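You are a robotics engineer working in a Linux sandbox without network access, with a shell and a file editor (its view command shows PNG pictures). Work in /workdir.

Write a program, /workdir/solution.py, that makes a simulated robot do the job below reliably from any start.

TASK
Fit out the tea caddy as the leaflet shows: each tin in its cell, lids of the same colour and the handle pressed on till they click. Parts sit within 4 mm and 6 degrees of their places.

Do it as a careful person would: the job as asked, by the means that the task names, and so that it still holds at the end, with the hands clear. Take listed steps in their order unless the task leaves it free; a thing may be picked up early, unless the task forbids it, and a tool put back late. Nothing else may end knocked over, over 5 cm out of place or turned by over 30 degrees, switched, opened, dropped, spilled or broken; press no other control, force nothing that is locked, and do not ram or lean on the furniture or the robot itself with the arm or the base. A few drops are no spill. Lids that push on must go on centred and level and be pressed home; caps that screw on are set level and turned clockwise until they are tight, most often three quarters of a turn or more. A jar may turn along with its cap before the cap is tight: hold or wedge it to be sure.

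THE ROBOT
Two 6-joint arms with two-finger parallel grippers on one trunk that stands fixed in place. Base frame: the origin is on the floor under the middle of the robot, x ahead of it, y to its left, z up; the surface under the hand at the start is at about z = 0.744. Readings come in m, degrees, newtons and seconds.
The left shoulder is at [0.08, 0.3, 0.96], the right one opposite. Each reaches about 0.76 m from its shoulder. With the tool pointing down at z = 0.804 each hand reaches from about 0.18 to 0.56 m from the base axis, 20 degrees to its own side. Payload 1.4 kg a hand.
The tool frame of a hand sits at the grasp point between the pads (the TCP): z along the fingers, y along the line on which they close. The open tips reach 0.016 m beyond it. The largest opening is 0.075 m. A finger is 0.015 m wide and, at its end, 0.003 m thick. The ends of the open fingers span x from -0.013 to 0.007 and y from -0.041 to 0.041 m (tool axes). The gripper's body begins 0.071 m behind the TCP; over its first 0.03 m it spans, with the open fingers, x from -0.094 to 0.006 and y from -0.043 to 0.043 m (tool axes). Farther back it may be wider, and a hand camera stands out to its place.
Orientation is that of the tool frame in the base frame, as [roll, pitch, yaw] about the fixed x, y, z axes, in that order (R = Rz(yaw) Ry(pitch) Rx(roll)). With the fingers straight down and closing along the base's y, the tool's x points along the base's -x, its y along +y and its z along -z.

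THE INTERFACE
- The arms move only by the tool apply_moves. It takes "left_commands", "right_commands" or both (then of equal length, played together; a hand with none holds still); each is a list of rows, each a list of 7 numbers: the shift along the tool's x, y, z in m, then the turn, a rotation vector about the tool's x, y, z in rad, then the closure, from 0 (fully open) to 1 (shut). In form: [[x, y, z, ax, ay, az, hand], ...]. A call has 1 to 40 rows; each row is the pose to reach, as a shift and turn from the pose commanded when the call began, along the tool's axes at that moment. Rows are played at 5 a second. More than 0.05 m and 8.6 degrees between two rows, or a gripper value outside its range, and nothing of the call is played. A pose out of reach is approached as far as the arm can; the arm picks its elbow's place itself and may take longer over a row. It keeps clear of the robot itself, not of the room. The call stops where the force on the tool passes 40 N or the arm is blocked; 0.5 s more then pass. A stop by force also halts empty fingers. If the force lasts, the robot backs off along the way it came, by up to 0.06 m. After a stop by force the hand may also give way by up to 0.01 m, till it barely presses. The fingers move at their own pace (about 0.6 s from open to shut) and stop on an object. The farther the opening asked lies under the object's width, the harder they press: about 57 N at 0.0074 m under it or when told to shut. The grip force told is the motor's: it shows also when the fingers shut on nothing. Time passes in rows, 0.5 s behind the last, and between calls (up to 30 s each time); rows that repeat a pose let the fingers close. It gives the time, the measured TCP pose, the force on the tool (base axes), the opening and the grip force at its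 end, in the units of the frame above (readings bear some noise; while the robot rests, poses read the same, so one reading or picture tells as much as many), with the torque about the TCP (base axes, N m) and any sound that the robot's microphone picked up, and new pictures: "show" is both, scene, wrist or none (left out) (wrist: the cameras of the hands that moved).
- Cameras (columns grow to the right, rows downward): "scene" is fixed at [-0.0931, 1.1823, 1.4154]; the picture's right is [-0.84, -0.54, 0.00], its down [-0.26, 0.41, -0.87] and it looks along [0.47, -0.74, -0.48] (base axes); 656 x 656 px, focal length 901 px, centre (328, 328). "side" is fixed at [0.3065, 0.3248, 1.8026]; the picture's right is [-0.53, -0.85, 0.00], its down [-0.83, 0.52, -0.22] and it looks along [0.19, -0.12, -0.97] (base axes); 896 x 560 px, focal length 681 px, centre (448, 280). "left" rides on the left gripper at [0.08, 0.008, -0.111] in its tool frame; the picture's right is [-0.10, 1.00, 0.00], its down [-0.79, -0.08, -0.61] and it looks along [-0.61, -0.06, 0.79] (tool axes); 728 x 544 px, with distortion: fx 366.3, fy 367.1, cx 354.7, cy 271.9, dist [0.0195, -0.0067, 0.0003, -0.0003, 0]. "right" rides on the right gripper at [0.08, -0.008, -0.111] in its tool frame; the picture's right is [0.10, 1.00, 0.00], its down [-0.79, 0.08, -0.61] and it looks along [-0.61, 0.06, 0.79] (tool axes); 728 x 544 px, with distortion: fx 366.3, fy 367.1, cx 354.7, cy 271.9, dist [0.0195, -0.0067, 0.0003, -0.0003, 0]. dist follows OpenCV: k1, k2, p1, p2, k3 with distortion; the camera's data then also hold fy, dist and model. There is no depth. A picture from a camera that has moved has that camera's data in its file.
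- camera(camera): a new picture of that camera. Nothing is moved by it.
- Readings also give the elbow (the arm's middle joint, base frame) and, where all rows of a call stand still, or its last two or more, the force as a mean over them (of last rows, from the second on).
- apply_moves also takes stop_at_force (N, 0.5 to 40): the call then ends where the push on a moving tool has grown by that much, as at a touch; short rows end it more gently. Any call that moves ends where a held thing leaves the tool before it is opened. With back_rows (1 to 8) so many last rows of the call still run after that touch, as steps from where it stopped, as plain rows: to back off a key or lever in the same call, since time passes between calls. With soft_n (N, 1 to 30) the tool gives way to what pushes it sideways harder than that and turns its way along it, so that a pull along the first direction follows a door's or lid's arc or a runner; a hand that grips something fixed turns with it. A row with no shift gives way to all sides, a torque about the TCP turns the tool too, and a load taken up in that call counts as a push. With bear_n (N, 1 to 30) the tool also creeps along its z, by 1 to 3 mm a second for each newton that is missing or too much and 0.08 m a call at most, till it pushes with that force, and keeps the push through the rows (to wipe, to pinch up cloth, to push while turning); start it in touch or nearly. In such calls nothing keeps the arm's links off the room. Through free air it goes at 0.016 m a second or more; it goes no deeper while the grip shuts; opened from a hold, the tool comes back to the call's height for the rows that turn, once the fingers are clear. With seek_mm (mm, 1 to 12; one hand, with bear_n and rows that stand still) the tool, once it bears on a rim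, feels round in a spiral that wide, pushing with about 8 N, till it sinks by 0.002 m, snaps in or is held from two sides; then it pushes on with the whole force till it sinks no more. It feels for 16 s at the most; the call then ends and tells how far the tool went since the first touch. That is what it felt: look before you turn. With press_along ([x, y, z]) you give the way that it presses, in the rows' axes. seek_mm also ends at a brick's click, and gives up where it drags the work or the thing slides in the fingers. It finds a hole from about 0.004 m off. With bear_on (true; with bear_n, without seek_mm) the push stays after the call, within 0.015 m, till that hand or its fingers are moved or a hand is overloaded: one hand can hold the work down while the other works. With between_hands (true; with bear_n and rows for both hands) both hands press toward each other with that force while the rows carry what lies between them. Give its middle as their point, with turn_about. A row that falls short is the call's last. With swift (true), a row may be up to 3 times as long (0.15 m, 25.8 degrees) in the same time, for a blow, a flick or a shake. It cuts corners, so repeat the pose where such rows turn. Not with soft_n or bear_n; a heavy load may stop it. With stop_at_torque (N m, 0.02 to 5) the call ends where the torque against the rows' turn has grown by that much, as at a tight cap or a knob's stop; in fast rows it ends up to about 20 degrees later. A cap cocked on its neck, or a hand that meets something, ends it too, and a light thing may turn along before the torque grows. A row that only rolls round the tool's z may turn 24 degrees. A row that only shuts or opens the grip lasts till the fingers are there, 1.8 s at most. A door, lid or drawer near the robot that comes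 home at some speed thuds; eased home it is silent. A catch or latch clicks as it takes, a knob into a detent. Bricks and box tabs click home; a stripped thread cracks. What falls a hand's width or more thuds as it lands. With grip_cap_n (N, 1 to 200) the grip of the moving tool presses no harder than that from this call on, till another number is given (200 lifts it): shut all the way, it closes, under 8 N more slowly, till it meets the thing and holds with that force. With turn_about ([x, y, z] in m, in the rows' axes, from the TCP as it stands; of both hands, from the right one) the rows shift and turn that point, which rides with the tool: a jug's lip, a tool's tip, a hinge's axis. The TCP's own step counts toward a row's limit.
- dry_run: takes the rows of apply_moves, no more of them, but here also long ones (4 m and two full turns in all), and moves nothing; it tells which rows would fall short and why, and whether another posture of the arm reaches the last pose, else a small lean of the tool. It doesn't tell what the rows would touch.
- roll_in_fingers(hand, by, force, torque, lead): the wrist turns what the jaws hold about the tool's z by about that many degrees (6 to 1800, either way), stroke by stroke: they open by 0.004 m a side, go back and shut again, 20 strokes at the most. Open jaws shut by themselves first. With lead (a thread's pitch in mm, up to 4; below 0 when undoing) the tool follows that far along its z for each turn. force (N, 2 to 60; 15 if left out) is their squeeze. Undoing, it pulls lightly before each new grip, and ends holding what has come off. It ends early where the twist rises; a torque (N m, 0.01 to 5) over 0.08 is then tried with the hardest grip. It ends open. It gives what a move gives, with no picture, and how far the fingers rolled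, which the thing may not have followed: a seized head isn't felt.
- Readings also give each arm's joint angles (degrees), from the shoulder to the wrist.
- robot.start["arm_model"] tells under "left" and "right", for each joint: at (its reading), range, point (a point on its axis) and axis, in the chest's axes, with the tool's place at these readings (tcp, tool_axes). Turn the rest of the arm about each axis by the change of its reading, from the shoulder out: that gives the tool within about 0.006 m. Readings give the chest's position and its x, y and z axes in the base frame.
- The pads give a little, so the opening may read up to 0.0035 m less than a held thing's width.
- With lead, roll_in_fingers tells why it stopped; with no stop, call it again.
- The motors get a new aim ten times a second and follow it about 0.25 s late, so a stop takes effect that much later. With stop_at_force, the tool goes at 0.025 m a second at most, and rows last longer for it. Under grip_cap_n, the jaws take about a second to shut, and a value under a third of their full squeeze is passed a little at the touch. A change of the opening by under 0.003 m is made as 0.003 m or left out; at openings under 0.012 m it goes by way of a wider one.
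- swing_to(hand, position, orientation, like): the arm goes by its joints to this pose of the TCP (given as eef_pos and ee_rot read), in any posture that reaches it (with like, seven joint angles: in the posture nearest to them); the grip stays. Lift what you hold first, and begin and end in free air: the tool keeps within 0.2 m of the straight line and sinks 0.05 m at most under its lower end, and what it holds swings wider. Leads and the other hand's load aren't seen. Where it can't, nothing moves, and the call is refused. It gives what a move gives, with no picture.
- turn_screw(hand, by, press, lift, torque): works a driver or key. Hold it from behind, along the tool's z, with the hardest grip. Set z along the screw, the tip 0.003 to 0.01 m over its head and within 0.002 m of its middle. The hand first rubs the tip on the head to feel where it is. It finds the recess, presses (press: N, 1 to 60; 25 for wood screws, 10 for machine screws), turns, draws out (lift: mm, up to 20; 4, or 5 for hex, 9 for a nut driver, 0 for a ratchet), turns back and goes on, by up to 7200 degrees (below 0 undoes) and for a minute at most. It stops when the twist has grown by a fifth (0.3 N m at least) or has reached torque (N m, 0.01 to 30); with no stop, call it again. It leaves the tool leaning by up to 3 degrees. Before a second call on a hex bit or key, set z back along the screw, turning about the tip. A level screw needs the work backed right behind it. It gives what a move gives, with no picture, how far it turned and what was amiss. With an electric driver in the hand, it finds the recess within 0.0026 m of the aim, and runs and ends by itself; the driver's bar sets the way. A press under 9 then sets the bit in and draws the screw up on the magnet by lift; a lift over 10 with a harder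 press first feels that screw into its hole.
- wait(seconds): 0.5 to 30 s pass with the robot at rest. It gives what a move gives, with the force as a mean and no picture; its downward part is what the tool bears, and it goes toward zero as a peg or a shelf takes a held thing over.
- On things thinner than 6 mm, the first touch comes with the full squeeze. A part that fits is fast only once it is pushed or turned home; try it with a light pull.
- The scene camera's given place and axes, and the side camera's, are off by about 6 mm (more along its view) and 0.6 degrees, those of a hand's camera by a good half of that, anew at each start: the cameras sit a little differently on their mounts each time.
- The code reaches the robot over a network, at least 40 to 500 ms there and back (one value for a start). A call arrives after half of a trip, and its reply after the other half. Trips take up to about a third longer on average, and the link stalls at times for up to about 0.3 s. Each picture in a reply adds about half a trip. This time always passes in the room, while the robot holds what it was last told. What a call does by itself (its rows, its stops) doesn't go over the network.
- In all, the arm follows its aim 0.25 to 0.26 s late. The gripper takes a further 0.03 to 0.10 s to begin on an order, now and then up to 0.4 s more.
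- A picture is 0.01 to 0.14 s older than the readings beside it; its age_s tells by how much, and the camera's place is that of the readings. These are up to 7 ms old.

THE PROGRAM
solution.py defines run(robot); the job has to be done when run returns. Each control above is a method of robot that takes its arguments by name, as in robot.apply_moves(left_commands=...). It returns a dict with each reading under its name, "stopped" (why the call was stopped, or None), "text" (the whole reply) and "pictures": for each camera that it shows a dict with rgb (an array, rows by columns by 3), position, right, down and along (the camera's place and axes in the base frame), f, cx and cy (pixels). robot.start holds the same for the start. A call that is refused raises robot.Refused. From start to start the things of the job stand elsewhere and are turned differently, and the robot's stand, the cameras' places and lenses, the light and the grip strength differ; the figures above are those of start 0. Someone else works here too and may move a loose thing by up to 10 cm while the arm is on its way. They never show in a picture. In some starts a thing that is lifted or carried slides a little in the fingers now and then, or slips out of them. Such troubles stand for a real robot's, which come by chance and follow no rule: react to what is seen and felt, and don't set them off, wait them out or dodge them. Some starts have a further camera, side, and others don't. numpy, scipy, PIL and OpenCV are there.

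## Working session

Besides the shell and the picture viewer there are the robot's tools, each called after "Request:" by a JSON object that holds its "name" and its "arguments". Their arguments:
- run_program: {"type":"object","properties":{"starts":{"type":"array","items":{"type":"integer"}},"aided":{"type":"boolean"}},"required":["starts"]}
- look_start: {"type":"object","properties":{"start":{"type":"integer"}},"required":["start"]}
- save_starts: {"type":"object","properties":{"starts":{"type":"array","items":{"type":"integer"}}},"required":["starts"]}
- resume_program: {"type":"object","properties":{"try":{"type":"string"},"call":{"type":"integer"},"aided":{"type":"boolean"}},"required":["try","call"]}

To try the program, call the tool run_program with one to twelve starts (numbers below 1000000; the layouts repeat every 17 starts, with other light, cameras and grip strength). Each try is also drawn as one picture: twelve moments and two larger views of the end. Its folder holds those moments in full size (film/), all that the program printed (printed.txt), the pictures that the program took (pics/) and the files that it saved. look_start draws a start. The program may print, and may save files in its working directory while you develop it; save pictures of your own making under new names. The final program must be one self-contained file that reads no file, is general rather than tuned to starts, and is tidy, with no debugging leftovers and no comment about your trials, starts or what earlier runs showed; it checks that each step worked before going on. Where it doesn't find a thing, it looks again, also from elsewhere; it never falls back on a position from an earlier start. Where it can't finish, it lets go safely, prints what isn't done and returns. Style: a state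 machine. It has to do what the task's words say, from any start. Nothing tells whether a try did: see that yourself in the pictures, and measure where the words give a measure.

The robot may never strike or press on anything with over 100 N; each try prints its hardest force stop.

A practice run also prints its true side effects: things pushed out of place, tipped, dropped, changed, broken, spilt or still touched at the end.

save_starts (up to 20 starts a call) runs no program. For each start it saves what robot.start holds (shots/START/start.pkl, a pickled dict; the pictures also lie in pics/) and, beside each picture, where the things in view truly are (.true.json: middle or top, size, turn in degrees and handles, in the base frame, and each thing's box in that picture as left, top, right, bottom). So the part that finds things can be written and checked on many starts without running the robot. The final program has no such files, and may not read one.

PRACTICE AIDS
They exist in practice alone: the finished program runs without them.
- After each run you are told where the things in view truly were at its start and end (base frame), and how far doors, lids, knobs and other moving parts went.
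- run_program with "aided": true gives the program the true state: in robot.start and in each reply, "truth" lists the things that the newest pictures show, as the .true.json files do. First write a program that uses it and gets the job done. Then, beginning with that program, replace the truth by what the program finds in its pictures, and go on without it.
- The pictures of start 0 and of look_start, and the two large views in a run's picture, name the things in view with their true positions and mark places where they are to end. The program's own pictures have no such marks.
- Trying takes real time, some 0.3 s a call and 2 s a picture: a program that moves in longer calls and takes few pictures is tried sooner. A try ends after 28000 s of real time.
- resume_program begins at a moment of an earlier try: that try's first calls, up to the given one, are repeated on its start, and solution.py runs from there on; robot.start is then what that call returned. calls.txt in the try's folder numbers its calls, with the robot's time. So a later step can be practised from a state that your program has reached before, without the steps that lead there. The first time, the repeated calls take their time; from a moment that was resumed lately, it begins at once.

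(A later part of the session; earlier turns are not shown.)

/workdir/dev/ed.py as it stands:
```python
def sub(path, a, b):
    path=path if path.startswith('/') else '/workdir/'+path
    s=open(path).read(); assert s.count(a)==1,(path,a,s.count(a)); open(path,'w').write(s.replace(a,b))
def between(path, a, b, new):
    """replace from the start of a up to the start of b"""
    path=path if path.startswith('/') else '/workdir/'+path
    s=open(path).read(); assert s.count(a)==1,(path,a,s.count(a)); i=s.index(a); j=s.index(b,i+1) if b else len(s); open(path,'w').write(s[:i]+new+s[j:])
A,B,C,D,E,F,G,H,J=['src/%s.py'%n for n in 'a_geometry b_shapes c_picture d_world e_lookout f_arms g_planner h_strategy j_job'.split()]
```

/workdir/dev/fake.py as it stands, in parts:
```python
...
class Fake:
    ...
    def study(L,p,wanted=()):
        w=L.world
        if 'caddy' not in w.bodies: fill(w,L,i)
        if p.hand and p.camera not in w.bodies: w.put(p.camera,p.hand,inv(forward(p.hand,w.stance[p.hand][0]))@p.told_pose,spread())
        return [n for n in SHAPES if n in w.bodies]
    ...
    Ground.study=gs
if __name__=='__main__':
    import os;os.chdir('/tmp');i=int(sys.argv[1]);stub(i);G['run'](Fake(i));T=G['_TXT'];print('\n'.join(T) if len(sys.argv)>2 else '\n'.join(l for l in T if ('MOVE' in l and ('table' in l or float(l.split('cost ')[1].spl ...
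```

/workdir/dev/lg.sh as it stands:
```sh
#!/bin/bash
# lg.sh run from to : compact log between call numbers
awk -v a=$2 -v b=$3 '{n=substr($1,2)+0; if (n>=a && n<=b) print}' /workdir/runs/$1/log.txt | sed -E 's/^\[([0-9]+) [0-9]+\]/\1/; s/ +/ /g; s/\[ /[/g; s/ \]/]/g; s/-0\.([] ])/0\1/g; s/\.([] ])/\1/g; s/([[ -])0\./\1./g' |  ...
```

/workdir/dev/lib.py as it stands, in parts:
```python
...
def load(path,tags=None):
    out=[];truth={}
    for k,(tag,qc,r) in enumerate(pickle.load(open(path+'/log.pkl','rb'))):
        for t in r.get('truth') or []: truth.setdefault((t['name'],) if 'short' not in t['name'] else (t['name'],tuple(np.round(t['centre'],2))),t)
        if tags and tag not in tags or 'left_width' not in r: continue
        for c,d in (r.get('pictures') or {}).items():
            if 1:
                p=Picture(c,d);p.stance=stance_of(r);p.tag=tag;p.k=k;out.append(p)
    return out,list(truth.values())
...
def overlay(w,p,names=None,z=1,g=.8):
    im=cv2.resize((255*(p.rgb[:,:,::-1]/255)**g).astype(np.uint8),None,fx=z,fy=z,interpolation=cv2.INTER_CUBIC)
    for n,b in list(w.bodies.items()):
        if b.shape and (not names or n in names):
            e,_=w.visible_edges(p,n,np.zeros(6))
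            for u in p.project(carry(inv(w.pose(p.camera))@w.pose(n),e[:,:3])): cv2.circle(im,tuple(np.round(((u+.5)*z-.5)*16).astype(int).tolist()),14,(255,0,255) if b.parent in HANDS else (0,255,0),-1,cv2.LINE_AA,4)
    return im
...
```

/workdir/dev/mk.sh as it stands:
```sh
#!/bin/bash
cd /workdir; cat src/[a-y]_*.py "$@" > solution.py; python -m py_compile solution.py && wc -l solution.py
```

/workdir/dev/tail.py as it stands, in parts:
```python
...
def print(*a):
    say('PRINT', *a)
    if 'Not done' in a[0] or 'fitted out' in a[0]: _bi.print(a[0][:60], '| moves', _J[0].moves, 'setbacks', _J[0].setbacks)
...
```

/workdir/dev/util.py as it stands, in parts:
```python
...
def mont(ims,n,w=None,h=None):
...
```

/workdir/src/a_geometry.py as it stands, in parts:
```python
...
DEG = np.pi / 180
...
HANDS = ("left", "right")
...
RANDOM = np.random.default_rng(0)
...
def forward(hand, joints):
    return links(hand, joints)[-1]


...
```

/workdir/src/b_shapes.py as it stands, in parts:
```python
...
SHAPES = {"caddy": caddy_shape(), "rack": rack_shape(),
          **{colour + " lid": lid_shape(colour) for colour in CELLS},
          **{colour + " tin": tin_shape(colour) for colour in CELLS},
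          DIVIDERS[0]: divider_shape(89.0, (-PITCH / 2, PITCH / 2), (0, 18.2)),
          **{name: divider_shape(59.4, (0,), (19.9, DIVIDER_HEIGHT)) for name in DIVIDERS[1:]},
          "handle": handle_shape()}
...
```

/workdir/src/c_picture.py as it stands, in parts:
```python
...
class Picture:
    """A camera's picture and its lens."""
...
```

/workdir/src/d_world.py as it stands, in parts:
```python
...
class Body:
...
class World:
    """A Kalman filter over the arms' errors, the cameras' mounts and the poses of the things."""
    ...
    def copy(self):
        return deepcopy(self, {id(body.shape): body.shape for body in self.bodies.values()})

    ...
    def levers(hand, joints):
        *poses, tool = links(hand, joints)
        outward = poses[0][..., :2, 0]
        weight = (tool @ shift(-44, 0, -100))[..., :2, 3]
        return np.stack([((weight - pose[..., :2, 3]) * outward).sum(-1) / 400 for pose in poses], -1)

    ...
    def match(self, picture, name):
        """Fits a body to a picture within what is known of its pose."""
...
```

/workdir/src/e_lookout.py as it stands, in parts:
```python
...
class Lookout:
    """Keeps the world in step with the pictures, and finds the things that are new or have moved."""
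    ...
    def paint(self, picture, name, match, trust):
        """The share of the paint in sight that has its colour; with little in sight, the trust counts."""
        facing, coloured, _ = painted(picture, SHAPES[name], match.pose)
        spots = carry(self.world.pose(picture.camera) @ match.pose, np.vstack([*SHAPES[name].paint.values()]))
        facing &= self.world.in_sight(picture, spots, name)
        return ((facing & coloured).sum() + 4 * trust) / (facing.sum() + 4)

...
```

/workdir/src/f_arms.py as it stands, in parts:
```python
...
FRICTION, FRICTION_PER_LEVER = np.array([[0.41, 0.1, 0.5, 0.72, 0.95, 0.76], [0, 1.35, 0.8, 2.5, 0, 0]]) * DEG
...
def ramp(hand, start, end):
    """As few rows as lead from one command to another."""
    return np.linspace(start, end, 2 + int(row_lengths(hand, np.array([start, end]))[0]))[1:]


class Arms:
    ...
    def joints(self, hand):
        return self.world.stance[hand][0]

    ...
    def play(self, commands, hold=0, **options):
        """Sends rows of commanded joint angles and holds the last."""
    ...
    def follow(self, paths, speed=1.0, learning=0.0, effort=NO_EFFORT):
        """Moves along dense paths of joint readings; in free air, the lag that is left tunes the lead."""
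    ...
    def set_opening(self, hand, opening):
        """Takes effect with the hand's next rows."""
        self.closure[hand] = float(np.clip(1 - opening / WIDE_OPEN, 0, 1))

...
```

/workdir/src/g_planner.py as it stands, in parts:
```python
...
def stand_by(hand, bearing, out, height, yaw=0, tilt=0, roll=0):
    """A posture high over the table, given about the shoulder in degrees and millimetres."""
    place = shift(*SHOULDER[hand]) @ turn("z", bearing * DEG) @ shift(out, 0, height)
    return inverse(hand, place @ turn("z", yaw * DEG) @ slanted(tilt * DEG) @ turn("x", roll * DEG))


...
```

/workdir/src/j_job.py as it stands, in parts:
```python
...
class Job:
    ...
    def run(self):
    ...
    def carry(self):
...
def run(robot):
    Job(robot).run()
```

```bash
cd /workdir; cat > dev/x3.py <<'EOF'
def main(j):
    A = j.arms; R = {}
    Q = {'left': stand_by('left', -10, 430, -70, 20, 5), 'right': stand_by('right', 10, 520, -70, 35, 35)}
    for h in HANDS: A.set_opening(h, 8)
    A.follow({h: between(A.joints(h), Q[h]) for h in HANDS})
    Fr = {h: FRICTION + FRICTION_PER_LEVER * np.abs(World.levers(h, Q[h])) for h in HANDS}
    for k in (1, 2, 3):
        q = {h: A.joints(h) for h in HANDS}; e = np.eye(6)[k] * (-1 if k < 3 else 1)
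        for n in range(14):
            A.play({h: [q[h] + e * (Fr[h] + (n - 1) * .2 * DEG)] for h in HANDS})
            for h in HANDS: R.setdefault(('stair', k, h), []).append(A.command[h] - A.joints(h))
    S = np.array([1, 1, -1, 1, 1, 1.])
    W = {'two1': [(-1, -1), (-1, -1), (1, 1), (1, 1), (0, 0)],
         'two1hold': [(-1, -1), (-1, -1), (1, 1), (1, 1)],
         'ramp': [(-1, -1), (-1, -3), (-1, -3), (1, -2), (1, -1), (1, 0), (1, 0)],
         'rampback': [(-1, -1), (-1, -3), (-1, -3), (1, -2), (1, -1), (1, 0), (0, 0)],
         'fast10': [((-1) ** k * 1.8 * (1 - k / 10), (-1) ** k * .5 * (1 - k / 10)) for k in range(11)],
         'fast20': [((-1) ** k * 1.8 * (1 - k / 20), (-1) ** k * .5 * (1 - k / 20)) for k in range(21)],
         'slow20': [((-1) ** (k // 2) * 1.8 * (1 - k / 30), (-1) ** (k // 2) * .5 * (1 - k / 20)) for k in range(20)] + [(0, 0)]}
    for name, w in W.items():
        for t in range(8):
            c = {h: Q[h] + RANDOM.normal(size=6) * .25 * DEG for h in HANDS}; rows = {}
            for h in HANDS:
                r = [A.command[h]]
                for a, b in w: r += list(ramp(h, r[-1], c[h] + S * (a * Fr[h] + b * DEG)))
                rows[h] = r[1:]
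            A.play(rows)
            for h in HANDS: R.setdefault((name, len(w), h), []).append(np.r_[A.joints(h) - c[h], len(rows[h]) * DEG])
    _pk.dump((Q, R), open('R.pkl', 'wb'))
EOF
dev/mk.sh dev/tail.py dev/x3.py; dev/lg.sh 015_start23 60 260 | grep -v 'go err' | head -120 | cut -c1-130
```

```text
1980 solution.py
62 fingers 0 48.80 55.50
62 CARRY
65 look l ca ra reT 8 [-4.7 .2 48.4] lean [.9 .1]
65 ENTER
68 look l ca ra reT 8 [.2 .6 42.7] lean [-.2 -.1]
69 PRESS
70 RELEASE
71 push [0 0 0] felt [-4.2, 4.2, -.7] [2.2 .8 .1] lean [-.5 -.2]
72 fingers 55 54.80 .10
73 CHECK
74 look l ca ra reT 8 [1.6 1.5 .2] lean [-.3 0]
74 == MOVE green lid left -> green tin cost 3.3 tilt 11 from [369 -53] to [533 56]
74 REACH
76 look l grL 4 
76 GRIP
81 fingers 0 49.80 55.10
81 CARRY
85 look l ca grL grT 7 [3.5 2.8 25.7] lean [-1.5 -.3]
85 ENTER
90 look l ca grL grT 6 [1.5 -.9 17.5] lean [.3 .3]
94 look l ca grL grT 6 [-1.7 -1.7 16.3] lean [.3 .6]
98 look l ca grL grT 6 [-.2 -1.9 14] lean [.2 .4]
102 look l ca grL grT 6 [.8 .2 17] lean [0 .2]
106 look l ca grL grT 6 [-.1 -2.6 17.2] lean [-.2 .5]
107 PRESS
109 push [0 0 -8] felt [-4.2, 2.3, 9.9] [-.1 .8 -1.3] lean [0 -.3]
110 REPLY None ['heard: snap']
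110 push [0 0 -16] felt [-8.9, 2.0, 17.7] [.6 2.2 -4.3] lean [-.3 -.7]
111 push [0 0 -24] felt [-4.0, 1.7, 26.3] [1.1 4 -8.4] lean [-.4 -1.3]
112 push [0 0 -30] felt [1.1, .0, 31.6] [1.5 5.9 -14] lean [-.6 -2]
113 push [0 0 -35] felt [-10.5, 4.2, 36.5] [1.9 6.4 -18.5] lean [-.7 -2.4]
113 RELEASE
114 push [0 0 0] felt [-9.3, 3.8, 2.4] [-.9 -.2 -4] lean [.1 -.7]
115 fingers 56 55.60 .10
116 CHECK
117 look l ca grL 5 [-.5 -.6 .1] lean [.1 .1]
117 == MOVE red lid right -> red tin cost 3.5 tilt 24 from [332 56] to [536 -6]
117 REACH
120 look r reL reT 3 
120 GRIP
123 fingers 0 50.80 55.00
123 CARRY
126 look r ca reL 6 [-.8 .2 26.8] lean [-.2 .2]
126 ENTER
131 look r ca reL 6 [4.5 -1.1 16.6] lean [-.8 .2]
135 look r ca reL 6 [2.3 -.5 15.7] lean [-.3 .1]
139 look r ca reL 6 [-.5 -.2 13.5] lean [.4 .1]
145 look r ca reL reT 7 [3.8 -2.5 15.6] lean [0 .2]
149 look r ca reL reT 7 [-3.1 1.5 13.3] lean [.7 -.3]
153 look r ca reL reT 7 [1.4 -1.5 17] lean [-.2 .3]
157 look r ca reL 6 [-1.2 .4 11.4] lean [.1 -.2]
161 look r ca reL 6 [4.5 -1.2 18.4] lean [-.7 .2]
167 look r ca reL reT 7 [2.1 -1.3 14.6] lean [.7 .3]
171 look r ca reL reT 7 [.9 .7 17] lean [.1 -.1]
172 PRESS
174 push [0 0 -8] felt [4.8, 1.6, 11.1] [.2 0 1.3] lean [0 0]
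175 REPLY None ['heard: snap']
175 push [0 0 -16] felt [1.9, 1.6, 20.2] [-2.5 .7 -3.8] lean [.7 -.2]
176 push [0 0 -24] felt [-3.5, -2.0, 25.6] [-6.1 1.7 -12] lean [1.7 -.5]
177 push [0 0 -30] felt [3.0, 2.8, 30.9] [-8.2 1.9 -23.8] lean [2.6 -.5]
178 push [0 0 -35] felt [2.4, 1.2, 37.3] [-8.4 1.9 -26.1] lean [2.7 -.5]
178 RELEASE
179 push [0 0 0] felt [-11.4, -7.8, 1.0] [0 -.1 -8.7] lean [.4 0]
180 fingers 56 55.60 .10
181 CHECK
182 look r ca 5 [-.2 -.1 -9.3] lean [.5 .1]
183 look r ca 5 [-.2 -.1 -9.3] lean [.5 .1]
184 look r ca 5 [-.2 -.1 -9.3] lean [.5 .1]
186 look l ca 5 [-.2 0 -9.3] lean [.5 .1]
187 look l ca 4 [-.3 0 -9.4] lean [.5 .1]
188 look r ca ra reL reT 7 [-2 0 -12.1] lean [-.1 0]
188 PRINT CHECK: the red lid isn't home
188 == MOVE handle right -> caddy cost 1.4 tilt 25 from [572 -289] to [502 -4]
188 REACH
190 look r ha 5 
190 GRIP
195 fingers 0 18.40 55.00
195 CARRY
199 look r ca ha 6 [-3.8 .9 30 -3.8 .2 28.9] lean [.3 -.2]
199 ENTER
204 look r ca ha 5 [.7 -1.1 25.8 .7 -1.1 26.1] lean [-.1 .2]
208 look r ca ha 5 [-.5 1.9 24.9 -.5 1.8 24.6] lean [.1 -.3]
212 look r ca ha 5 [1.6 -2.4 25.2 1.6 -2.8 26.3] lean [-.3 .4]
216 look r ca ha 6 [-.6 1.2 20.6 -.6 .9 20.7] lean [0 -.2]
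220 look r ca ha 5 [1 -1 23.5 1 -1 24.1] lean [-.2 .2]
226 look r ca ha 5 [-1.3 3.1 23.8 -1.3 2.8 23.5] lean [.1 -.5]
230 look r ca ha 5 [-.8 1.9 20.4 -.8 1.8 20.3] lean [0 -.3]
234 look r ca ha 5 [1.8 -3.2 24.2 1.8 -2.8 25.8] lean [-.5 .5]
238 look r ca ha 5 [-2.1 3.4 21.9 -2.1 3.6 21] lean [.2 -.6]
242 look r ca ha 5 [2.7 -1.7 22.3 2.7 -1.5 23.9] lean [-.5 .3]
243 PRESS
245 push [0 0 -8] felt [1.8, 1.5, 9.8] [.6 .6 -2.4 .6 .8 -2.2] lean [-.1 -.2]
246 REPLY None ['heard: snap']
246 push [0 0 -16] felt [-6.8, -2.6, 15.2] [-1 2.2 -5.4 -1 2.3 -6.5] lean [.3 -.6]
247 push [0 0 -24] felt [-.2, .6, 25.5] [-2.4 4.3 -8.5 -2.4 4.5 -10.8] lean [.7 -1]
248 push [0 0 -30] felt [4.0, 3.1, 31.5] [-4.2 6.2 -14.2 -4.3 6.7 -18.2] lean [1.1 -1.6]
249 push [0 0 -35] felt [-8.6, -3.7, 34.2] [-4.8 6.9 -15.7 -4.9 7.4 -20.2] lean [1.3 -1.7]
249 RELEASE
250 push [0 0 0] felt [-9.8, -4.5, -.3] [1.7 .1 -3 1.7 .9 -2.4] lean [-.2 -.2]
251 fingers 23 23.20 .10
252 CHECK
253 look r ca 6 [1.9 0 -2.5 1.9 .8 -2] lean [-.1 -.1]
254 look r ca 6 [1.8 0 -2.5 1.8 .7 -2] lean [-.1 -.1]
255 look r ca 5 [1.8 0 -2.4 1.8 .7 -2] lean [-.1 -.1]
257 look l 3 [1.8 0 -2.4 1.8 .7 -2] lean [-.1 -.1]
258 look l 3 [1.8 0 -2.4 1.8 .7 -2] lean [-.1 -.1]
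259 look r ca ra ha 9 [1.1 -1.2 -.6 1.1 .2 -2.6] lean [.6 -.3]
259 FINISH
259 PRINT The caddy is fitted out.
```

Request:
{"name": "run_program", "arguments": {"starts": [29,23], "aided": true}}

```text
start 29: the program ran to its end; ended at 212 s after 99 calls; force stops 0; side effects: none; picture: runs/016_start29/film.png
truly, at the start (base frame, m): tea caddy middle [0.437, 0.13, 0.756], turned -81.0 degrees; long divider middle [0.564, -0.134, 0.758], turned -65.0 degrees; short divider middle [0.491, -0.168, 0.758], turned -65.0 degrees; short divider middle [0.528, -0.151, 0.758], turned -65.0 degrees; green tea tin middle [0.336, 0.377, 0.77], turned -107.0 degrees; red tea tin middle [0.423, 0.342, 0.77], turned 16.0 degrees; yellow tea tin middle [0.352, 0.295, 0.77], turned 161.0 degrees; blue tea tin middle [0.593, 0.174, 0.77], turned -87.0 degrees; orange tea tin middle [0.253, 0.318, 0.77], turned 62.0 degrees; purple tea tin middle [0.527, 0.31, 0.77], turned 166.0 degrees; green tin lid middle [0.319, 0.039, 0.741], turned 116.0 degrees; red tin lid middle [0.229, 0.217, 0.741], turned -133.0 degrees; yellow tin lid middle [0.287, 0.131, 0.741], turned -61.0 degrees; blue tin lid middle [0.344, -0.231, 0.741], turned -12.0 degrees; orange tin lid middle [0.386, -0.083, 0.741], turned -163.0 degrees; purple tin lid middle [0.287, -0.105, 0.741], turned 180.0 degrees
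truly, at the end (base frame, m): tea caddy middle [0.437, 0.13, 0.756], turned -81.0 degrees; long divider middle [0.564, -0.134, 0.758], turned -65.0 degrees; short divider middle [0.491, -0.168, 0.758], turned -65.0 degrees; short divider middle [0.528, -0.151, 0.758], turned -65.0 degrees; green tea tin middle [0.336, 0.377, 0.77], turned -107.0 degrees; red tea tin middle [0.423, 0.342, 0.77], turned 16.0 degrees; yellow tea tin middle [0.352, 0.295, 0.77], turned 161.0 degrees; blue tea tin middle [0.593, 0.174, 0.77], turned -87.0 degrees; orange tea tin middle [0.253, 0.318, 0.77], turned 62.0 degrees; purple tea tin middle [0.527, 0.31, 0.77], turned 166.0 degrees; green tin lid middle [0.319, 0.039, 0.741], turned 116.0 degrees; red tin lid middle [0.229, 0.217, 0.741], turned -133.0 degrees; yellow tin lid middle [0.287, 0.131, 0.741], turned -61.0 degrees; blue tin lid middle [0.344, -0.231, 0.741], turned -12.0 degrees; orange tin lid middle [0.386, -0.083, 0.741], turned -163.0 degrees; purple tin lid middle [0.287, -0.105, 0.741], turned 180.0 degrees

start 23: the program ran to its end; ended at 249 s after 99 calls; force stops 0; side effects: none; picture: runs/016_start23/film.png
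truly, at the start (base frame, m): tea caddy middle [0.503, -0.001, 0.754], turned -92.0 degrees; long divider middle [0.559, -0.288, 0.756], turned -86.0 degrees; short divider middle [0.479, -0.293, 0.756], turned -86.0 degrees; short divider middle [0.519, -0.29, 0.756], turned -86.0 degrees; green tea tin middle [0.336, 0.335, 0.768], turned 132.0 degrees; red tea tin middle [0.518, 0.18, 0.768], turned -149.0 degrees; yellow tea tin middle [0.426, 0.212, 0.768], turned -85.0 degrees; blue tea tin middle [0.512, 0.381, 0.768], turned -80.0 degrees; orange tea tin middle [0.623, 0.277, 0.768], turned 144.0 degrees; purple tea tin middle [0.61, 0.184, 0.768], turned 125.0 degrees; green tin lid middle [0.37, -0.05, 0.739], turned 148.0 degrees; red tin lid middle [0.333, 0.059, 0.739], turned -41.0 degrees; yellow tin lid middle [0.395, -0.206, 0.739], turned 73.0 degrees; blue tin lid middle [0.735, -0.266, 0.739], turned 31.0 degrees; orange tin lid middle [0.309, -0.255, 0.739], turned -91.0 degrees; purple tin lid middle [0.307, -0.163, 0.739], turned 63.0 degrees
truly, at the end (base frame, m): tea caddy middle [0.503, -0.001, 0.754], turned -92.0 degrees; long divider middle [0.559, -0.288, 0.756], turned -86.0 degrees; short divider middle [0.479, -0.293, 0.756], turned -86.0 degrees; short divider middle [0.519, -0.29, 0.756], turned -86.0 degrees; green tea tin middle [0.336, 0.335, 0.768], turned 132.0 degrees; red tea tin middle [0.518, 0.18, 0.768], turned -149.0 degrees; yellow tea tin middle [0.426, 0.212, 0.768], turned -85.0 degrees; blue tea tin middle [0.512, 0.381, 0.768], turned -80.0 degrees; orange tea tin middle [0.623, 0.277, 0.768], turned 144.0 degrees; purple tea tin middle [0.61, 0.184, 0.768], turned 125.0 degrees; green tin lid middle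 [0.37, -0.05, 0.739], turned 148.0 degrees; red tin lid middle [0.333, 0.059, 0.739], turned -41.0 degrees; yellow tin lid middle [0.395, -0.206, 0.739], turned 73.0 degrees; blue tin lid middle [0.735, -0.266, 0.739], turned 31.0 degrees; orange tin lid middle [0.309, -0.255, 0.739], turned -91.0 degrees; purple tin lid middle [0.307, -0.163, 0.739], turned 63.0 degrees
```

```bash
cd /workdir; cat > /tmp/a.py <<'EOF'
import sys; sys.path.insert(0,'/workdir/dev')
from lib import *
for d in sys.argv[1:]:
    Q,R=pickle.load(open(f'runs/{d}/R.pkl','rb'))
    for (name,k,h),v in R.items():
        v=np.array(v)/DEG
        if name=='stair': print(name,k+1,h[0],' '.join('%.2f'%abs(x) for x in v[:,k]))
        else:
            P=carry(forward(h,Q[h]+v[1:,:6]*DEG),[(0,0,35)])[:,0]
            print('%-9s'%name,h[0],'n%.0f'%v[-1,6],'sd',' '.join('%.2f'%x for x in v[1:,:6].std(0)),'mean',' '.join('%5.2f'%x for x in v[1:,:6].mean(0)),'xyz',P.std(0))
EOF
python /tmp/a.py 016_start29 016_start23
```

```text
stair 2 l 1.29 1.42 1.63 1.83 2.03 1.91 2.11 2.03 1.97 2.13 2.32 2.27 2.41 1.32
stair 2 r 1.38 1.52 1.74 1.93 1.77 1.95 1.86 1.94 1.93 1.99 1.82 1.88 1.55 1.65
stair 3 l 0.80 0.99 0.92 0.36 0.55 0.75 0.97 0.71 0.84 0.73 0.74 0.91 1.13 0.56
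stair 3 r 0.83 1.02 1.24 1.40 0.70 0.87 1.11 1.22 0.81 1.02 1.15 1.17 0.78 0.51
stair 4 l 0.57 0.67 0.91 0.58 0.71 0.94 1.02 1.05 1.16 1.35 1.15 1.15 1.35 1.16
stair 4 r 0.89 0.91 1.11 1.09 1.18 0.63 0.78 0.65 0.79 1.03 0.77 1.05 0.96 1.03
two1      l n5 sd 0.10 0.16 0.32 0.16 0.09 0.09 mean  0.59  0.79 -0.24  0.07  0.57  0.46 xyz [1.32 0.61 1.58]
two1      r n5 sd 0.05 0.12 0.16 0.16 0.03 0.04 mean  0.61  0.92 -0.36  0.46  0.56  0.43 xyz [0.21 0.54 0.92]
two1hold  l n4 sd 0.07 0.11 0.23 0.24 0.12 0.14 mean  1.18  1.20 -0.66  0.45  1.11  0.95 xyz [0.67 0.44 0.55]
two1hold  r n4 sd 0.08 0.34 0.72 0.43 0.13 0.11 mean  1.40  1.81 -1.43  1.32  1.04  0.95 xyz [1.36 0.64 1.12]
ramp      l n7 sd 0.05 0.16 0.32 0.15 0.09 0.03 mean  0.04  0.17  0.47 -0.36  0.10 -0.09 xyz [0.82 0.42 0.85]
ramp      r n7 sd 0.07 0.16 0.21 0.12 0.09 0.08 mean  0.22  0.44  0.10  0.09  0.20  0.09 xyz [0.6  0.44 0.68]
rampback  l n7 sd 0.05 0.07 0.21 0.19 0.06 0.10 mean -0.11 -0.00  0.51 -0.61 -0.44 -0.45 xyz [0.6  0.27 0.57]
rampback  r n7 sd 0.05 0.27 0.50 0.36 0.04 0.08 mean  0.01  0.02  0.72 -0.39 -0.46 -0.45 xyz [0.79 0.44 0.83]
fast10    l n11 sd 0.12 0.14 0.16 0.22 0.06 0.15 mean  0.05  0.44  0.55 -0.28  0.06  0.02 xyz [0.6  1.09 0.97]
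fast10    r n13 sd 0.06 0.13 0.27 0.18 0.14 0.13 mean  0.07  0.20  0.29 -0.02  0.08  0.09 xyz [0.6  0.41 0.58]
fast20    l n21 sd 0.10 0.16 0.31 0.16 0.07 0.07 mean  0.04  0.48  0.47 -0.26  0.07  0.04 xyz [1.17 0.8  1.21]
fast20    r n25 sd 0.07 0.20 0.23 0.16 0.08 0.12 mean  0.08  0.29  0.24 -0.03  0.06  0.07 xyz [0.51 0.5  0.77]
slow20    l n21 sd 0.05 0.12 0.23 0.12 0.03 0.04 mean -0.04  0.27  0.23 -0.10 -0.03 -0.06 xyz [0.63 0.6  1.05]
slow20    r n23 sd 0.08 0.13 0.16 0.07 0.04 0.07 mean  0.13  0.28  0.17  0.07  0.05  0.16 xyz [0.56 0.68 1.05]
stair 2 l 1.33 1.51 1.71 1.89 2.08 2.28 1.69 1.85 2.02 2.21 2.16 1.92 2.10 2.29
stair 2 r 1.41 1.58 1.77 1.98 2.17 2.36 2.00 2.19 2.23 2.09 2.29 2.07 2.25 2.43
stair 3 l 0.83 1.02 0.96 0.74 0.83 1.04 0.62 0.82 1.02 0.73 0.91 1.11 0.62 0.52
stair 3 r 1.02 0.91 1.06 0.72 0.92 0.61 0.31 0.52 0.63 0.84 0.51 0.19 0.40 0.46
stair 4 l 0.52 0.69 0.51 0.54 0.74 0.78 0.95 1.10 1.28 1.05 1.04 1.17 1.39 0.80
stair 4 r 0.64 0.76 0.77 0.87 0.92 1.06 1.13 0.48 0.58 0.78 0.75 0.84 0.76 0.97
two1      l n5 sd 0.12 0.11 0.13 0.16 0.06 0.08 mean  0.51  0.68 -0.23  0.15  0.51  0.39 xyz [0.84 0.76 0.64]
two1      r n5 sd 0.08 0.09 0.18 0.13 0.12 0.09 mean  0.54  0.98 -0.91  0.82  0.52  0.52 xyz [0.49 0.58 0.22]
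two1hold  l n4 sd 0.03 0.21 0.32 0.21 0.09 0.05 mean  1.16  1.01 -0.37  0.49  1.04  0.85 xyz [0.47 0.24 0.36]
two1hold  r n4 sd 0.09 0.16 0.30 0.26 0.15 0.07 mean  1.12  1.34 -0.68  0.93  0.89  1.06 xyz [0.65 0.76 0.46]
ramp      l n7 sd 0.05 0.21 0.32 0.19 0.11 0.09 mean -0.01  0.23  0.41 -0.27  0.20 -0.03 xyz [0.57 0.22 0.43]
ramp      r n7 sd 0.06 0.07 0.14 0.12 0.08 0.05 mean  0.07  0.46  0.07  0.20  0.06  0.21 xyz [0.2  0.37 0.2 ]
rampback  l n7 sd 0.03 0.19 0.23 0.08 0.04 0.06 mean -0.16 -0.23  0.91 -0.71 -0.47 -0.52 xyz [0.61 0.29 0.4 ]
rampback  r n7 sd 0.04 0.15 0.32 0.17 0.06 0.06 mean -0.15  0.06  0.57 -0.29 -0.47 -0.35 xyz [0.76 0.3  0.53]
fast10    l n11 sd 0.15 0.16 0.18 0.12 0.11 0.21 mean -0.01  0.53  0.27 -0.05  0.08  0.05 xyz [0.96 1.18 1.51]
fast10    r n13 sd 0.03 0.11 0.26 0.13 0.07 0.06 mean -0.00  0.38  0.10  0.04  0.08  0.09 xyz [0.73 0.28 1.17]
fast20    l n21 sd 0.11 0.15 0.12 0.09 0.06 0.12 mean  0.02  0.62  0.29 -0.04  0.08  0.02 xyz [0.48 0.76 1.22]
fast20    r n25 sd 0.03 0.13 0.18 0.10 0.04 0.04 mean -0.04  0.43  0.09 -0.04  0.07  0.09 xyz [0.73 0.26 0.88]
slow20    l n21 sd 0.06 0.12 0.15 0.10 0.06 0.08 mean -0.10  0.34  0.32 -0.14 -0.05 -0.04 xyz [0.39 0.47 1.12]
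slow20    r n23 sd 0.04 0.07 0.22 0.12 0.05 0.04 mean -0.05  0.43 -0.14  0.04  0.05  0.10 xyz [1.13 0.45 1.13]
```

```bash
cd /workdir; for s in 29 27 33 9 22; do echo "--- $s"; dev/lg.sh 015_start$s 0 999 250 | awk '/MOVE/{m=$0; t=($0~/-> table/); if(!t) print substr($0,1,70)} /ENTER/{n=0} / look /{n++; l=$0} /PRESS/{if(!t){sub(/go err \[[^]]*\] \[[^]]*\]/,"",p); print "  looks",n,"entered",p}} /PRINT|REPLY/{print "  "substr($0,1,100)} {p=$0}'; done; dev/lg.sh 015_start29 105 125 | sed -E 's/go err \[[^]]*\] \[[^]]*\]/go/'
```

```text
--- 29
8 == MOVE long divider right -> caddy cost 5.0 tilt 40 from [564 -134]
  looks 2 entered 30  [.7 -.4 34.3 .7 -.2 35] lean [-.3 .2]
  35 PRINT CHECK: the long divider isn't home
35 == MOVE first short divider right -> caddy cost 1.5 tilt 25 from [5
  37 PRINT REACH: the first short divider isn't where it was
43 == MOVE first short divider right -> caddy cost 1.5 tilt 25 from [5
  looks 5 entered 74  [.3 .3 29.8 .3 .4 29.9] lean [-.1 0]
  79 PRINT CHECK: the first short divider isn't home
79 == MOVE second short divider left -> caddy cost 1.8 tilt 35 from [4
  looks 8 entered 125  [.2 -1.9 35.2 .2 -2.2 35.5] lean [-.1 .4]
  148 PRINT CHECK: the second short divider is nowhere to be seen
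  161 PRINT SEARCH: the caddy is nowhere to be seen
  174 PRINT SEARCH: the caddy is nowhere to be seen
  175 PRINT Not done: handle
--- 27
8 == MOVE long divider right -> caddy cost 4.4 tilt 21 from [508 -206]
  looks 5 entered 39  [1.1 -.5 31.3 1.1 -.3 32.2] lean [-.3 .1]
  46 PRINT CHECK: the long divider isn't home
46 == MOVE first short divider right -> caddy cost 4.0 tilt 45 from [4
  looks 5 entered 77  [1.7 .7 34.1 1.7 .4 35.1] lean [-.5 0]
  85 PRINT CHECK: the first short divider isn't home
85 == MOVE second short divider right -> caddy cost 1.6 tilt 30 from [
  103 PRINT CARRY: the caddy is nowhere to be seen
  104 PRINT Not done: second short divider, handle
--- 33
8 == MOVE long divider right -> caddy cost 5.4 tilt 35 from [510 -235]
  looks 18 entered 97  [.5 -.1 32.2 .5 .2 33.2] lean [-.3 .3]
  102 PRINT CHECK: the long divider isn't home
102 == MOVE first short divider right -> caddy cost 1.6 tilt 25 from [
  104 PRINT REACH: the first short divider isn't where it was
115 == MOVE first short divider right -> caddy cost 1.6 tilt 25 from [
  looks 20 entered 211  [1.6 -.6 32.6 1.6 -1 33.1] lean [-.3 -.1]
217 == MOVE second short divider right -> caddy cost 1.4 tilt 20 from 
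  looks 10 entered 269  [-1.6 -.5 35.4 -1.6 -.5 34.7] lean [.4 .1]
  290 PRINT CHECK: the second short divider is nowhere to be seen
290 == MOVE handle right -> caddy cost 1.9 tilt 40 from [537 -241] to 
  292 PRINT REACH: the handle isn't where it was
298 == MOVE handle right -> caddy cost 1.9 tilt 40 from [537 -241] to 
  300 PRINT REACH: the handle isn't where it was
306 == MOVE handle right -> caddy cost 1.9 tilt 40 from [537 -241] to 
  looks 5 entered 337  [-.3 .3 12.6 -.3 .3 12.5] lean [.1 0]
  340 REPLY None ['heard: snap']
  347 PRINT CHECK: the handle isn't home
  348 PRINT Not done: handle
--- 9
98 == MOVE long divider left -> caddy cost 3.4 tilt 21 from [400 -140]
  looks 5 entered 131  [.7 -.6 28.9 .7 -.9 29.4] lean [-.2 .2]
  136 PRINT CHECK: the long divider isn't home
136 == MOVE first short divider left -> caddy cost 1.4 tilt 10 from [3
  138 PRINT REACH: the first short divider isn't where it was
141 == MOVE first short divider left -> caddy cost 1.4 tilt 20 from [3
  143 PRINT REACH: the first short divider isn't where it was
145 == MOVE first short divider left -> caddy cost 1.4 tilt 20 from [3
  looks 5 entered 179  [-.1 .4 31.9 -.1 .3 32] lean [0 0]
  186 PRINT CHECK: the first short divider isn't home
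186 == MOVE second short divider left -> caddy cost 1.3 tilt 15 from [
  looks 14 entered 257  [1.9 0 31.3 1.9 .4 31.6] lean [-.1 .1]
262 == MOVE handle left -> caddy cost 1.4 tilt 30 from [437 -140] to [
  281 PRINT CARRY: the caddy is nowhere to be seen
  282 PRINT Not done: handle
--- 22
87 == MOVE red tin left -> caddy cost .8 tilt 26 from [625 222] to [36
  looks 2 entered 107  [1 -2.4 31] lean [-.2 .2]
112 == MOVE green tin left -> caddy cost .3 tilt 2 from [279 466] to [
  looks 1 entered 129  [1.8 .7 31.2] lean [-.1 -.1]
135 == MOVE red lid left -> red tin cost 2.9 tilt 1 from [217 240] to 
  looks 2 entered 154  [-1.1 0 1.9] lean [.2 -.1]
  157 REPLY None ['heard: snap']
164 == MOVE green lid left -> green tin cost 3.1 tilt 1 from [398 -94]
  looks 4 entered 190  [0 -.3 4.1] lean [.1 0]
  193 REPLY None ['heard: snap']
200 == MOVE handle right -> caddy cost 1.8 tilt 30 from [584 -81] to [
  looks 5 entered 232  [.5 .3 14.1 .5 0 14.5] lean [-.1 0]
  235 REPLY None ['heard: snap']
  242 PRINT CHECK: the handle isn't home
  258 PRINT The caddy is fitted out.
105 go [.1 .4 45.6 .1 .4 45.7] lean [-.1 -.2]
106 go [-.1 .3 42.4 -.1 .3 42.3] lean [.1 -.2]
107 go [-1.1 1 41 -1.1 1.1 40.8] lean [.1 -.2]
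108 go [-1.5 1.4 42.2 -1.5 1.5 41.5] lean [.4 -.4]
109 look l ca ra seSD 8 [-1.9 1.4 41.6 -1.9 1.3 40.5] lean [.5 -.4]
110 go [1 -.8 42.4 1 -.8 42.6] lean [-.1 .1]
111 go [-.9 .7 40.2 -.9 .8 40.2] lean [0 0]
112 go [.4 .4 41.1 .4 -.3 41.4] lean [-.1 -.1]
113 look l ca ra seSD 8 [.1 .9 40.8 .1 .3 40.9] lean [0 -.3]
114 go [-.4 .3 40.6 -.4 .2 40.5] lean [.1 0]
115 go [.1 -.3 40.5 .1 -.1 40.4] lean [0 .1]
116 look l ca ra seSD 8 [.4 -.8 40.7 .4 -.6 40.6] lean [0 .1]
117 go [.6 -.7 41 .6 -.5 41.1] lean [-.1 .1]
118 go [.8 -.9 41.4 .8 -.6 41.6] lean [-.1 .2]
119 go [.1 -.2 40.3 .1 0 40.3] lean [0 .1]
120 look l ca ra seSD 8 [.4 -.5 40.5 .4 -.3 40.6] lean [0 .1]
121 go [-.2 .9 41.3 -.2 .1 41.2] lean [0 -.3]
122 go [-2.3 2.9 38.9 -2.3 2.5 38.1] lean [.4 -.6]
123 go [-1.4 .3 40.2 -1.4 0 39.8] lean [.2 .1]
124 look l ca ra seSD 8 [-1.9 .3 39.5 -1.9 .1 38.9] lean [.3 .1]
125 go [.2 -1.9 35.2 .2 -2.2 35.5] lean [-.1 .4]
125 PRESS
```

```bash
cd /workdir; cat > dev/rv.py <<'EOF'
"""rv.py run:call:cam ...  overlay after re-studying the picture from the saved state (suffix :0 = before, :n = no overlay)"""
import sys; sys.path.insert(0,'/workdir/dev')
from lib import *
import functools
@functools.lru_cache(None)
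def log(run): return pickle.load(open(f'/workdir/runs/{run}/log.pkl','rb'))
def rebuild(s):
    w=World(s['stance']);sh={n:b.shape for n,b in w.bodies.items()}
    w.bodies={n:Body(p,T.copy(),SHAPES.get(n) or sh.get(n)) for n,(p,T) in s['bodies'].items()}
    w.spans=dict(s['spans']);w.values=deepcopy(s['values']);w.covariance=s['cov'].astype(float).copy();w.slack=deepcopy(s['slack'])
    L=Lookout(World(s['stance']));L.world=w;L.sightings={n:int(n in w.bodies) for n in SHAPES};return w,L
def picture(run,n,c):
    d=dict(log(run)[n]['r']['pictures'][c]);d['rgb']=cv2.imread(f'/workdir/runs/{run}/pics/{n:03d}_{c}.png')[:,:,::-1];return Picture(c,d)
CAM={'l':'left','r':'right','s':'scene','t':'side'}
def full(run): a,b=run.split('_');return '%03d_start%s'%(int(a),b.replace('start',''))
if __name__=='__main__':
    ims=[]
    for a in sys.argv[1:]:
        run,n,c,*o=a.split(':');run=full(run);n=int(n);p=picture(run,n,CAM[c]);w,L=rebuild(log(run)[n]['world'])
        out=[]
        for k in SHAPES:
            if k in w.bodies:
                m=w.match(p,k)
                if m.score and (not SHAPES[k].rings or w.bodies[k].parent!='table' or m.score<.6): out.append('%s %.2f/%.2f/%.0f/%.1f'%(''.join(x[:2] for x in k.split()),m.score,m.share,m.surprise,L.paint(p,k,m,1)))
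        print(a,'; '.join(out).replace('0.','.'))
        if not o: L.study(p)
        im=overlay(w,p,['x'] if o==['n'] else None)
        if p.hand: im=im[::-1,::-1].copy()
        cv2.putText(im,a,(5,20),0,.6,(0,0,255),2);ims.append(im)
    cv2.imwrite('/workdir/v/a.png',mont(ims,2 if len(ims)>1 else 1,728,544) if len(ims)<5 else mont(ims,3,546,408))
EOF
export OMP_NUM_THREADS=1; python dev/rv.py 15_29:25:r 15_29:35:r 15_29:37:r 15_29:120:l; dev/lg.sh 015_start29 125 136 | sed -E 's/go err \[[^]]*\] \[[^]]*\]/go/'; dev/lg.sh 015_start9 257 262 | sed -E 's/go err \[[^]]*\] \[[^]]*\]/go/'
```

```text
125 go [.2 -1.9 35.2 .2 -2.2 35.5] lean [-.1 .4]
125 PRESS
126 go [33.1 -18.4 28.8 32.2 -15.6 43.1] lean [-7 3.3]
127 push [0 0 -8] felt [-.1, -.1, 11.3] [32.3 -17.8 28.3 31.4 -15.1 42.3] lean [-6.8 3.2]
128 push [0 0 -16] felt [-.8, .9, 18.9] [28.5 -15.8 25.6 27.9 -13.5 38.2] lean [-6.1 2.9]
129 push [0 0 -24] felt [-2.2, -2.0, 26.5] [24.5 -13.2 20.1 24 -11.3 30.7] lean [-5.1 2.3]
130 push [0 0 -30] felt [-.9, -2.5, 27.6] [24.3 -13.2 20 23.9 -11.3 30.5] lean [-5.1 2.3]
131 push [0 0 -35] felt [3.7, -2.8, 21.3] [20.7 -9.4 12.9 20.5 -7.5 20.8] lean [-3.9 1.7]
131 RELEASE
132 push [0 0 0] felt [2.3, .1, -3.1] 
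133 fingers 13 12.90 .10
134 go 
134 CHECK
135 look l 0 
136 look l 0 
257 go [1.9 0 31.3 1.9 .4 31.6] lean [-.1 .1]
257 PRESS
258 go [1.5 -.3 -.6 1.5 -.2 -.3] lean [-.2 -.3]
258 RELEASE
259 push [0 0 0] felt [-2.7, 1.3, .2] [1.6 -.2 -.6 1.6 -.1 -.2] lean [-.2 -.4]
260 fingers 13 13.10 .10
261 go [1.6 -.2 -.6 1.6 -.1 -.2] lean [-.2 -.4]
261 CHECK
262 look l ca seSD 6 [1.7 .1 -2.8 1.7 .3 -2] lean [-.4 -.4]
262 == MOVE handle left -> caddy cost 1.4 tilt 30 from [437 -140] to [537 141]
262 REACH[ WARN:0@0.236] global loadsave.cpp:275 findDecoder imread_('/workdir/runs/015_start29/pics/025_right.png'): can't open/read file: check file path/integrity
Traceback (most recent call last):
  File "/workdir/dev/rv.py", line 19, in <module>
    run,n,c,*o=a.split(':');run=full(run);n=int(n);p=picture(run,n,CAM[c]);w,L=rebuild(log(run)[n]['world'])
                                                     ~~~~~~~^^^^^^^^^^^^^^
  File "/workdir/dev/rv.py", line 13, in picture
    d=dict(log(run)[n]['r']['pictures'][c]);d['rgb']=cv2.imread(f'/workdir/runs/{run}/pics/{n:03d}_{c}.png')[:,:,::-1];return Picture(c,d)
                                                     ~~~~~~~~~~~~~~~~~~~~~~~~~~~~~~~~~~~~~~~~~~~~~~~~~~~~~~~^^^^^^^^^^
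TypeError: 'NoneType' object is not subscriptable
```

View /workdir/v/a.png

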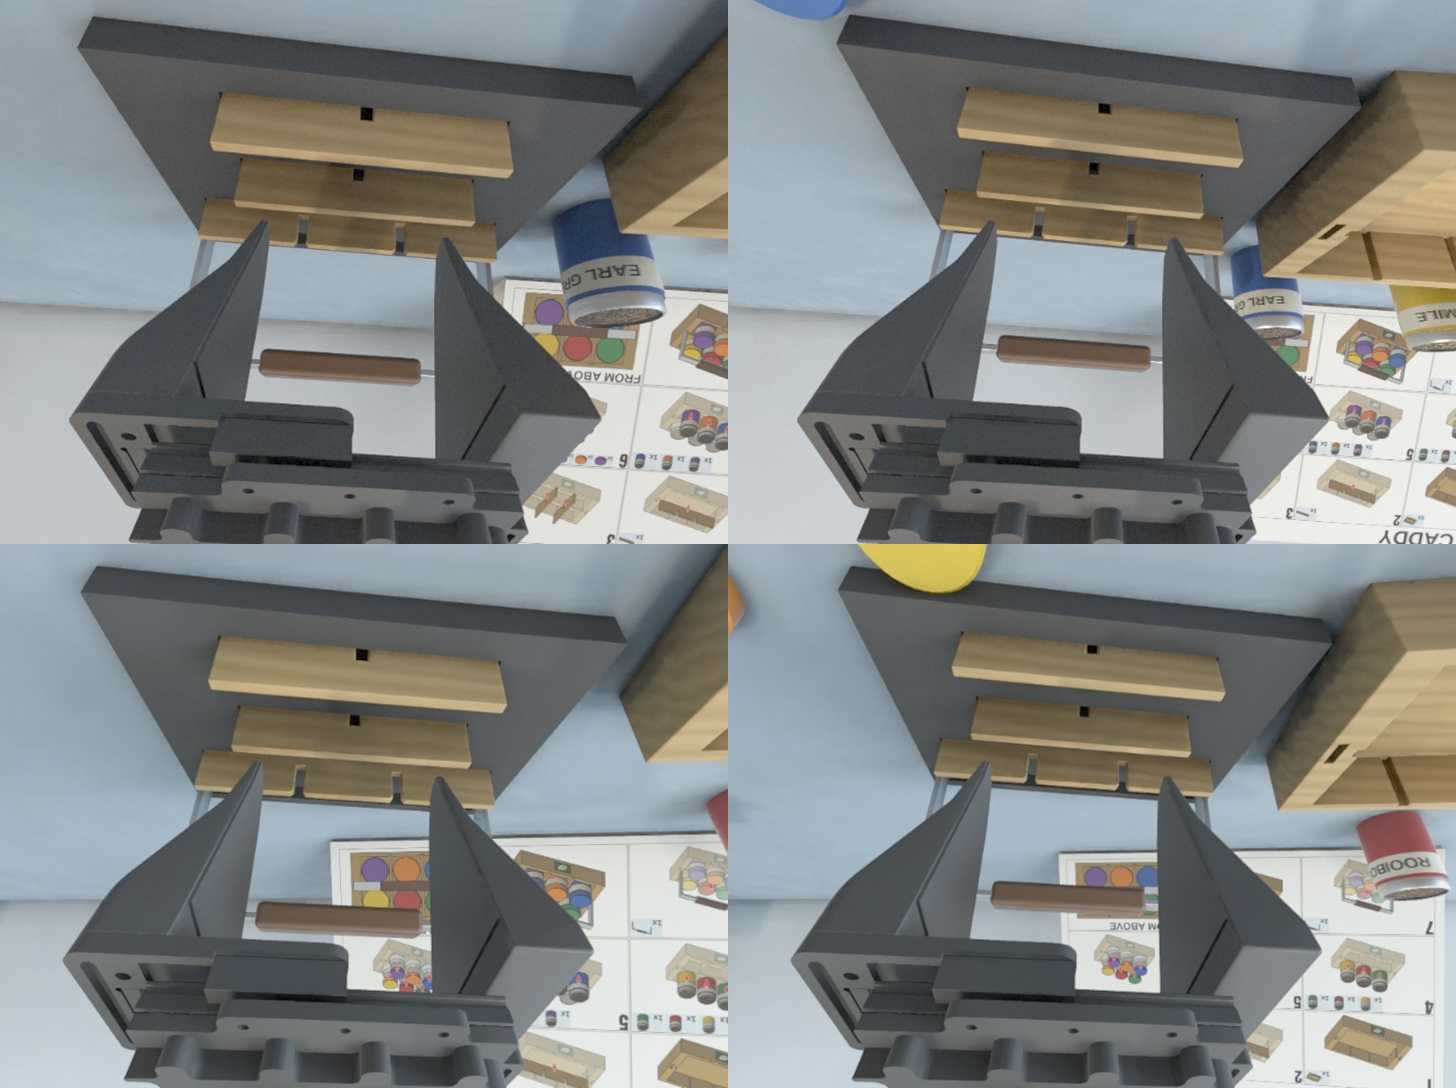

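```bash
cd /workdir; ls runs/015_start29/pics/*.png | xargs -n1 basename | head -22 | tr '\n' ' '; cat runs/015_start29/pics/$(ls runs/015_start29/pics | grep 'right.json' | sed -n 7p) | cut -c1-300; python - <<'EOF'
import pickle
L=pickle.load(open('/workdir/runs/015_start29/log.pkl','rb'))
print([(e['n'],list(e['r']['pictures'])) for e in L if e['r']['pictures']][:12])
EOF
```

```text
000_left.png 000_right.png 000_scene.png 000_side.png 003_left.png 003_right.png 005_left.png 005_right.png 008_left.png 008_right.png 011_left.png 011_right.png 015_right.png 027_right.png 033_right.png 038_right.png 046_right.png 049_right.png 050_right.png 051_right.png 054_left.png 055_left.png {"position": [0.4689, -0.0083, 0.8567], "right": [-0.9746, -0.2221, -0.0277], "down": [-0.0876, 0.2644, 0.9605], "along": [-0.206, 0.9385, -0.2771], "f": 366.3, "cx": 354.7, "cy": 271.9, "fy": 367.1, "dist": [0.0195, -0.0067, 0.0003, -0.0003, 0], "model": "radial", "age_s": 0.094}
[(0, ['scene', 'right', 'left', 'side']), (2, ['right', 'left']), (4, ['right', 'left']), (6, ['right', 'left']), (8, ['right', 'left']), (11, ['right']), (20, ['right']), (25, ['right']), (29, ['right']), (35, ['right']), (37, ['right']), (38, ['right'])]xargs: basename: terminated by signal 13
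```

```bash
cd /workdir/dev; python - <<'EOF'
from ed import *
sub('dev/rv.py',"d['rgb']=cv2.imread(f'/workdir/runs/{run}/pics/{n:03d}_{c}.png')[:,:,::-1]","k=sum(c in e['r']['pictures'] for e in log(run)[:n]);d['rgb']=cv2.imread(sorted(glob.glob(f'/workdir/runs/{run}/pics/*_{c}.png'),key=lambda f:int(f.split('/')[-1].split('_')[0]))[k])[:,:,::-1]")
EOF
cd ..; export OMP_NUM_THREADS=1; python dev/rv.py 15_29:25:r 15_29:35:r 15_29:37:r 15_29:120:l
```

```text
15_29:25:r ca .81/.65/2/1.0; lodi .69/.49/0/1.0
15_29:35:r ca .79/.65/3/1.0; lodi .83/.53/18/1.0
15_29:37:r ra .94/.61/42/.7; fishdi .89/.52/30/1.0; seshdi .69/.65/4/1.0; ha .60/.48/30/.9
15_29:120:l ca .93/.65/3/.9; ra .84/.29/2/1.0; yeti .50/.14/1/.9; lodi .86/.46/2/.7; fishdi .91/.46/2/1.0; seshdi .72/.48/0/1.0; ha .66/.44/1/1.0
```

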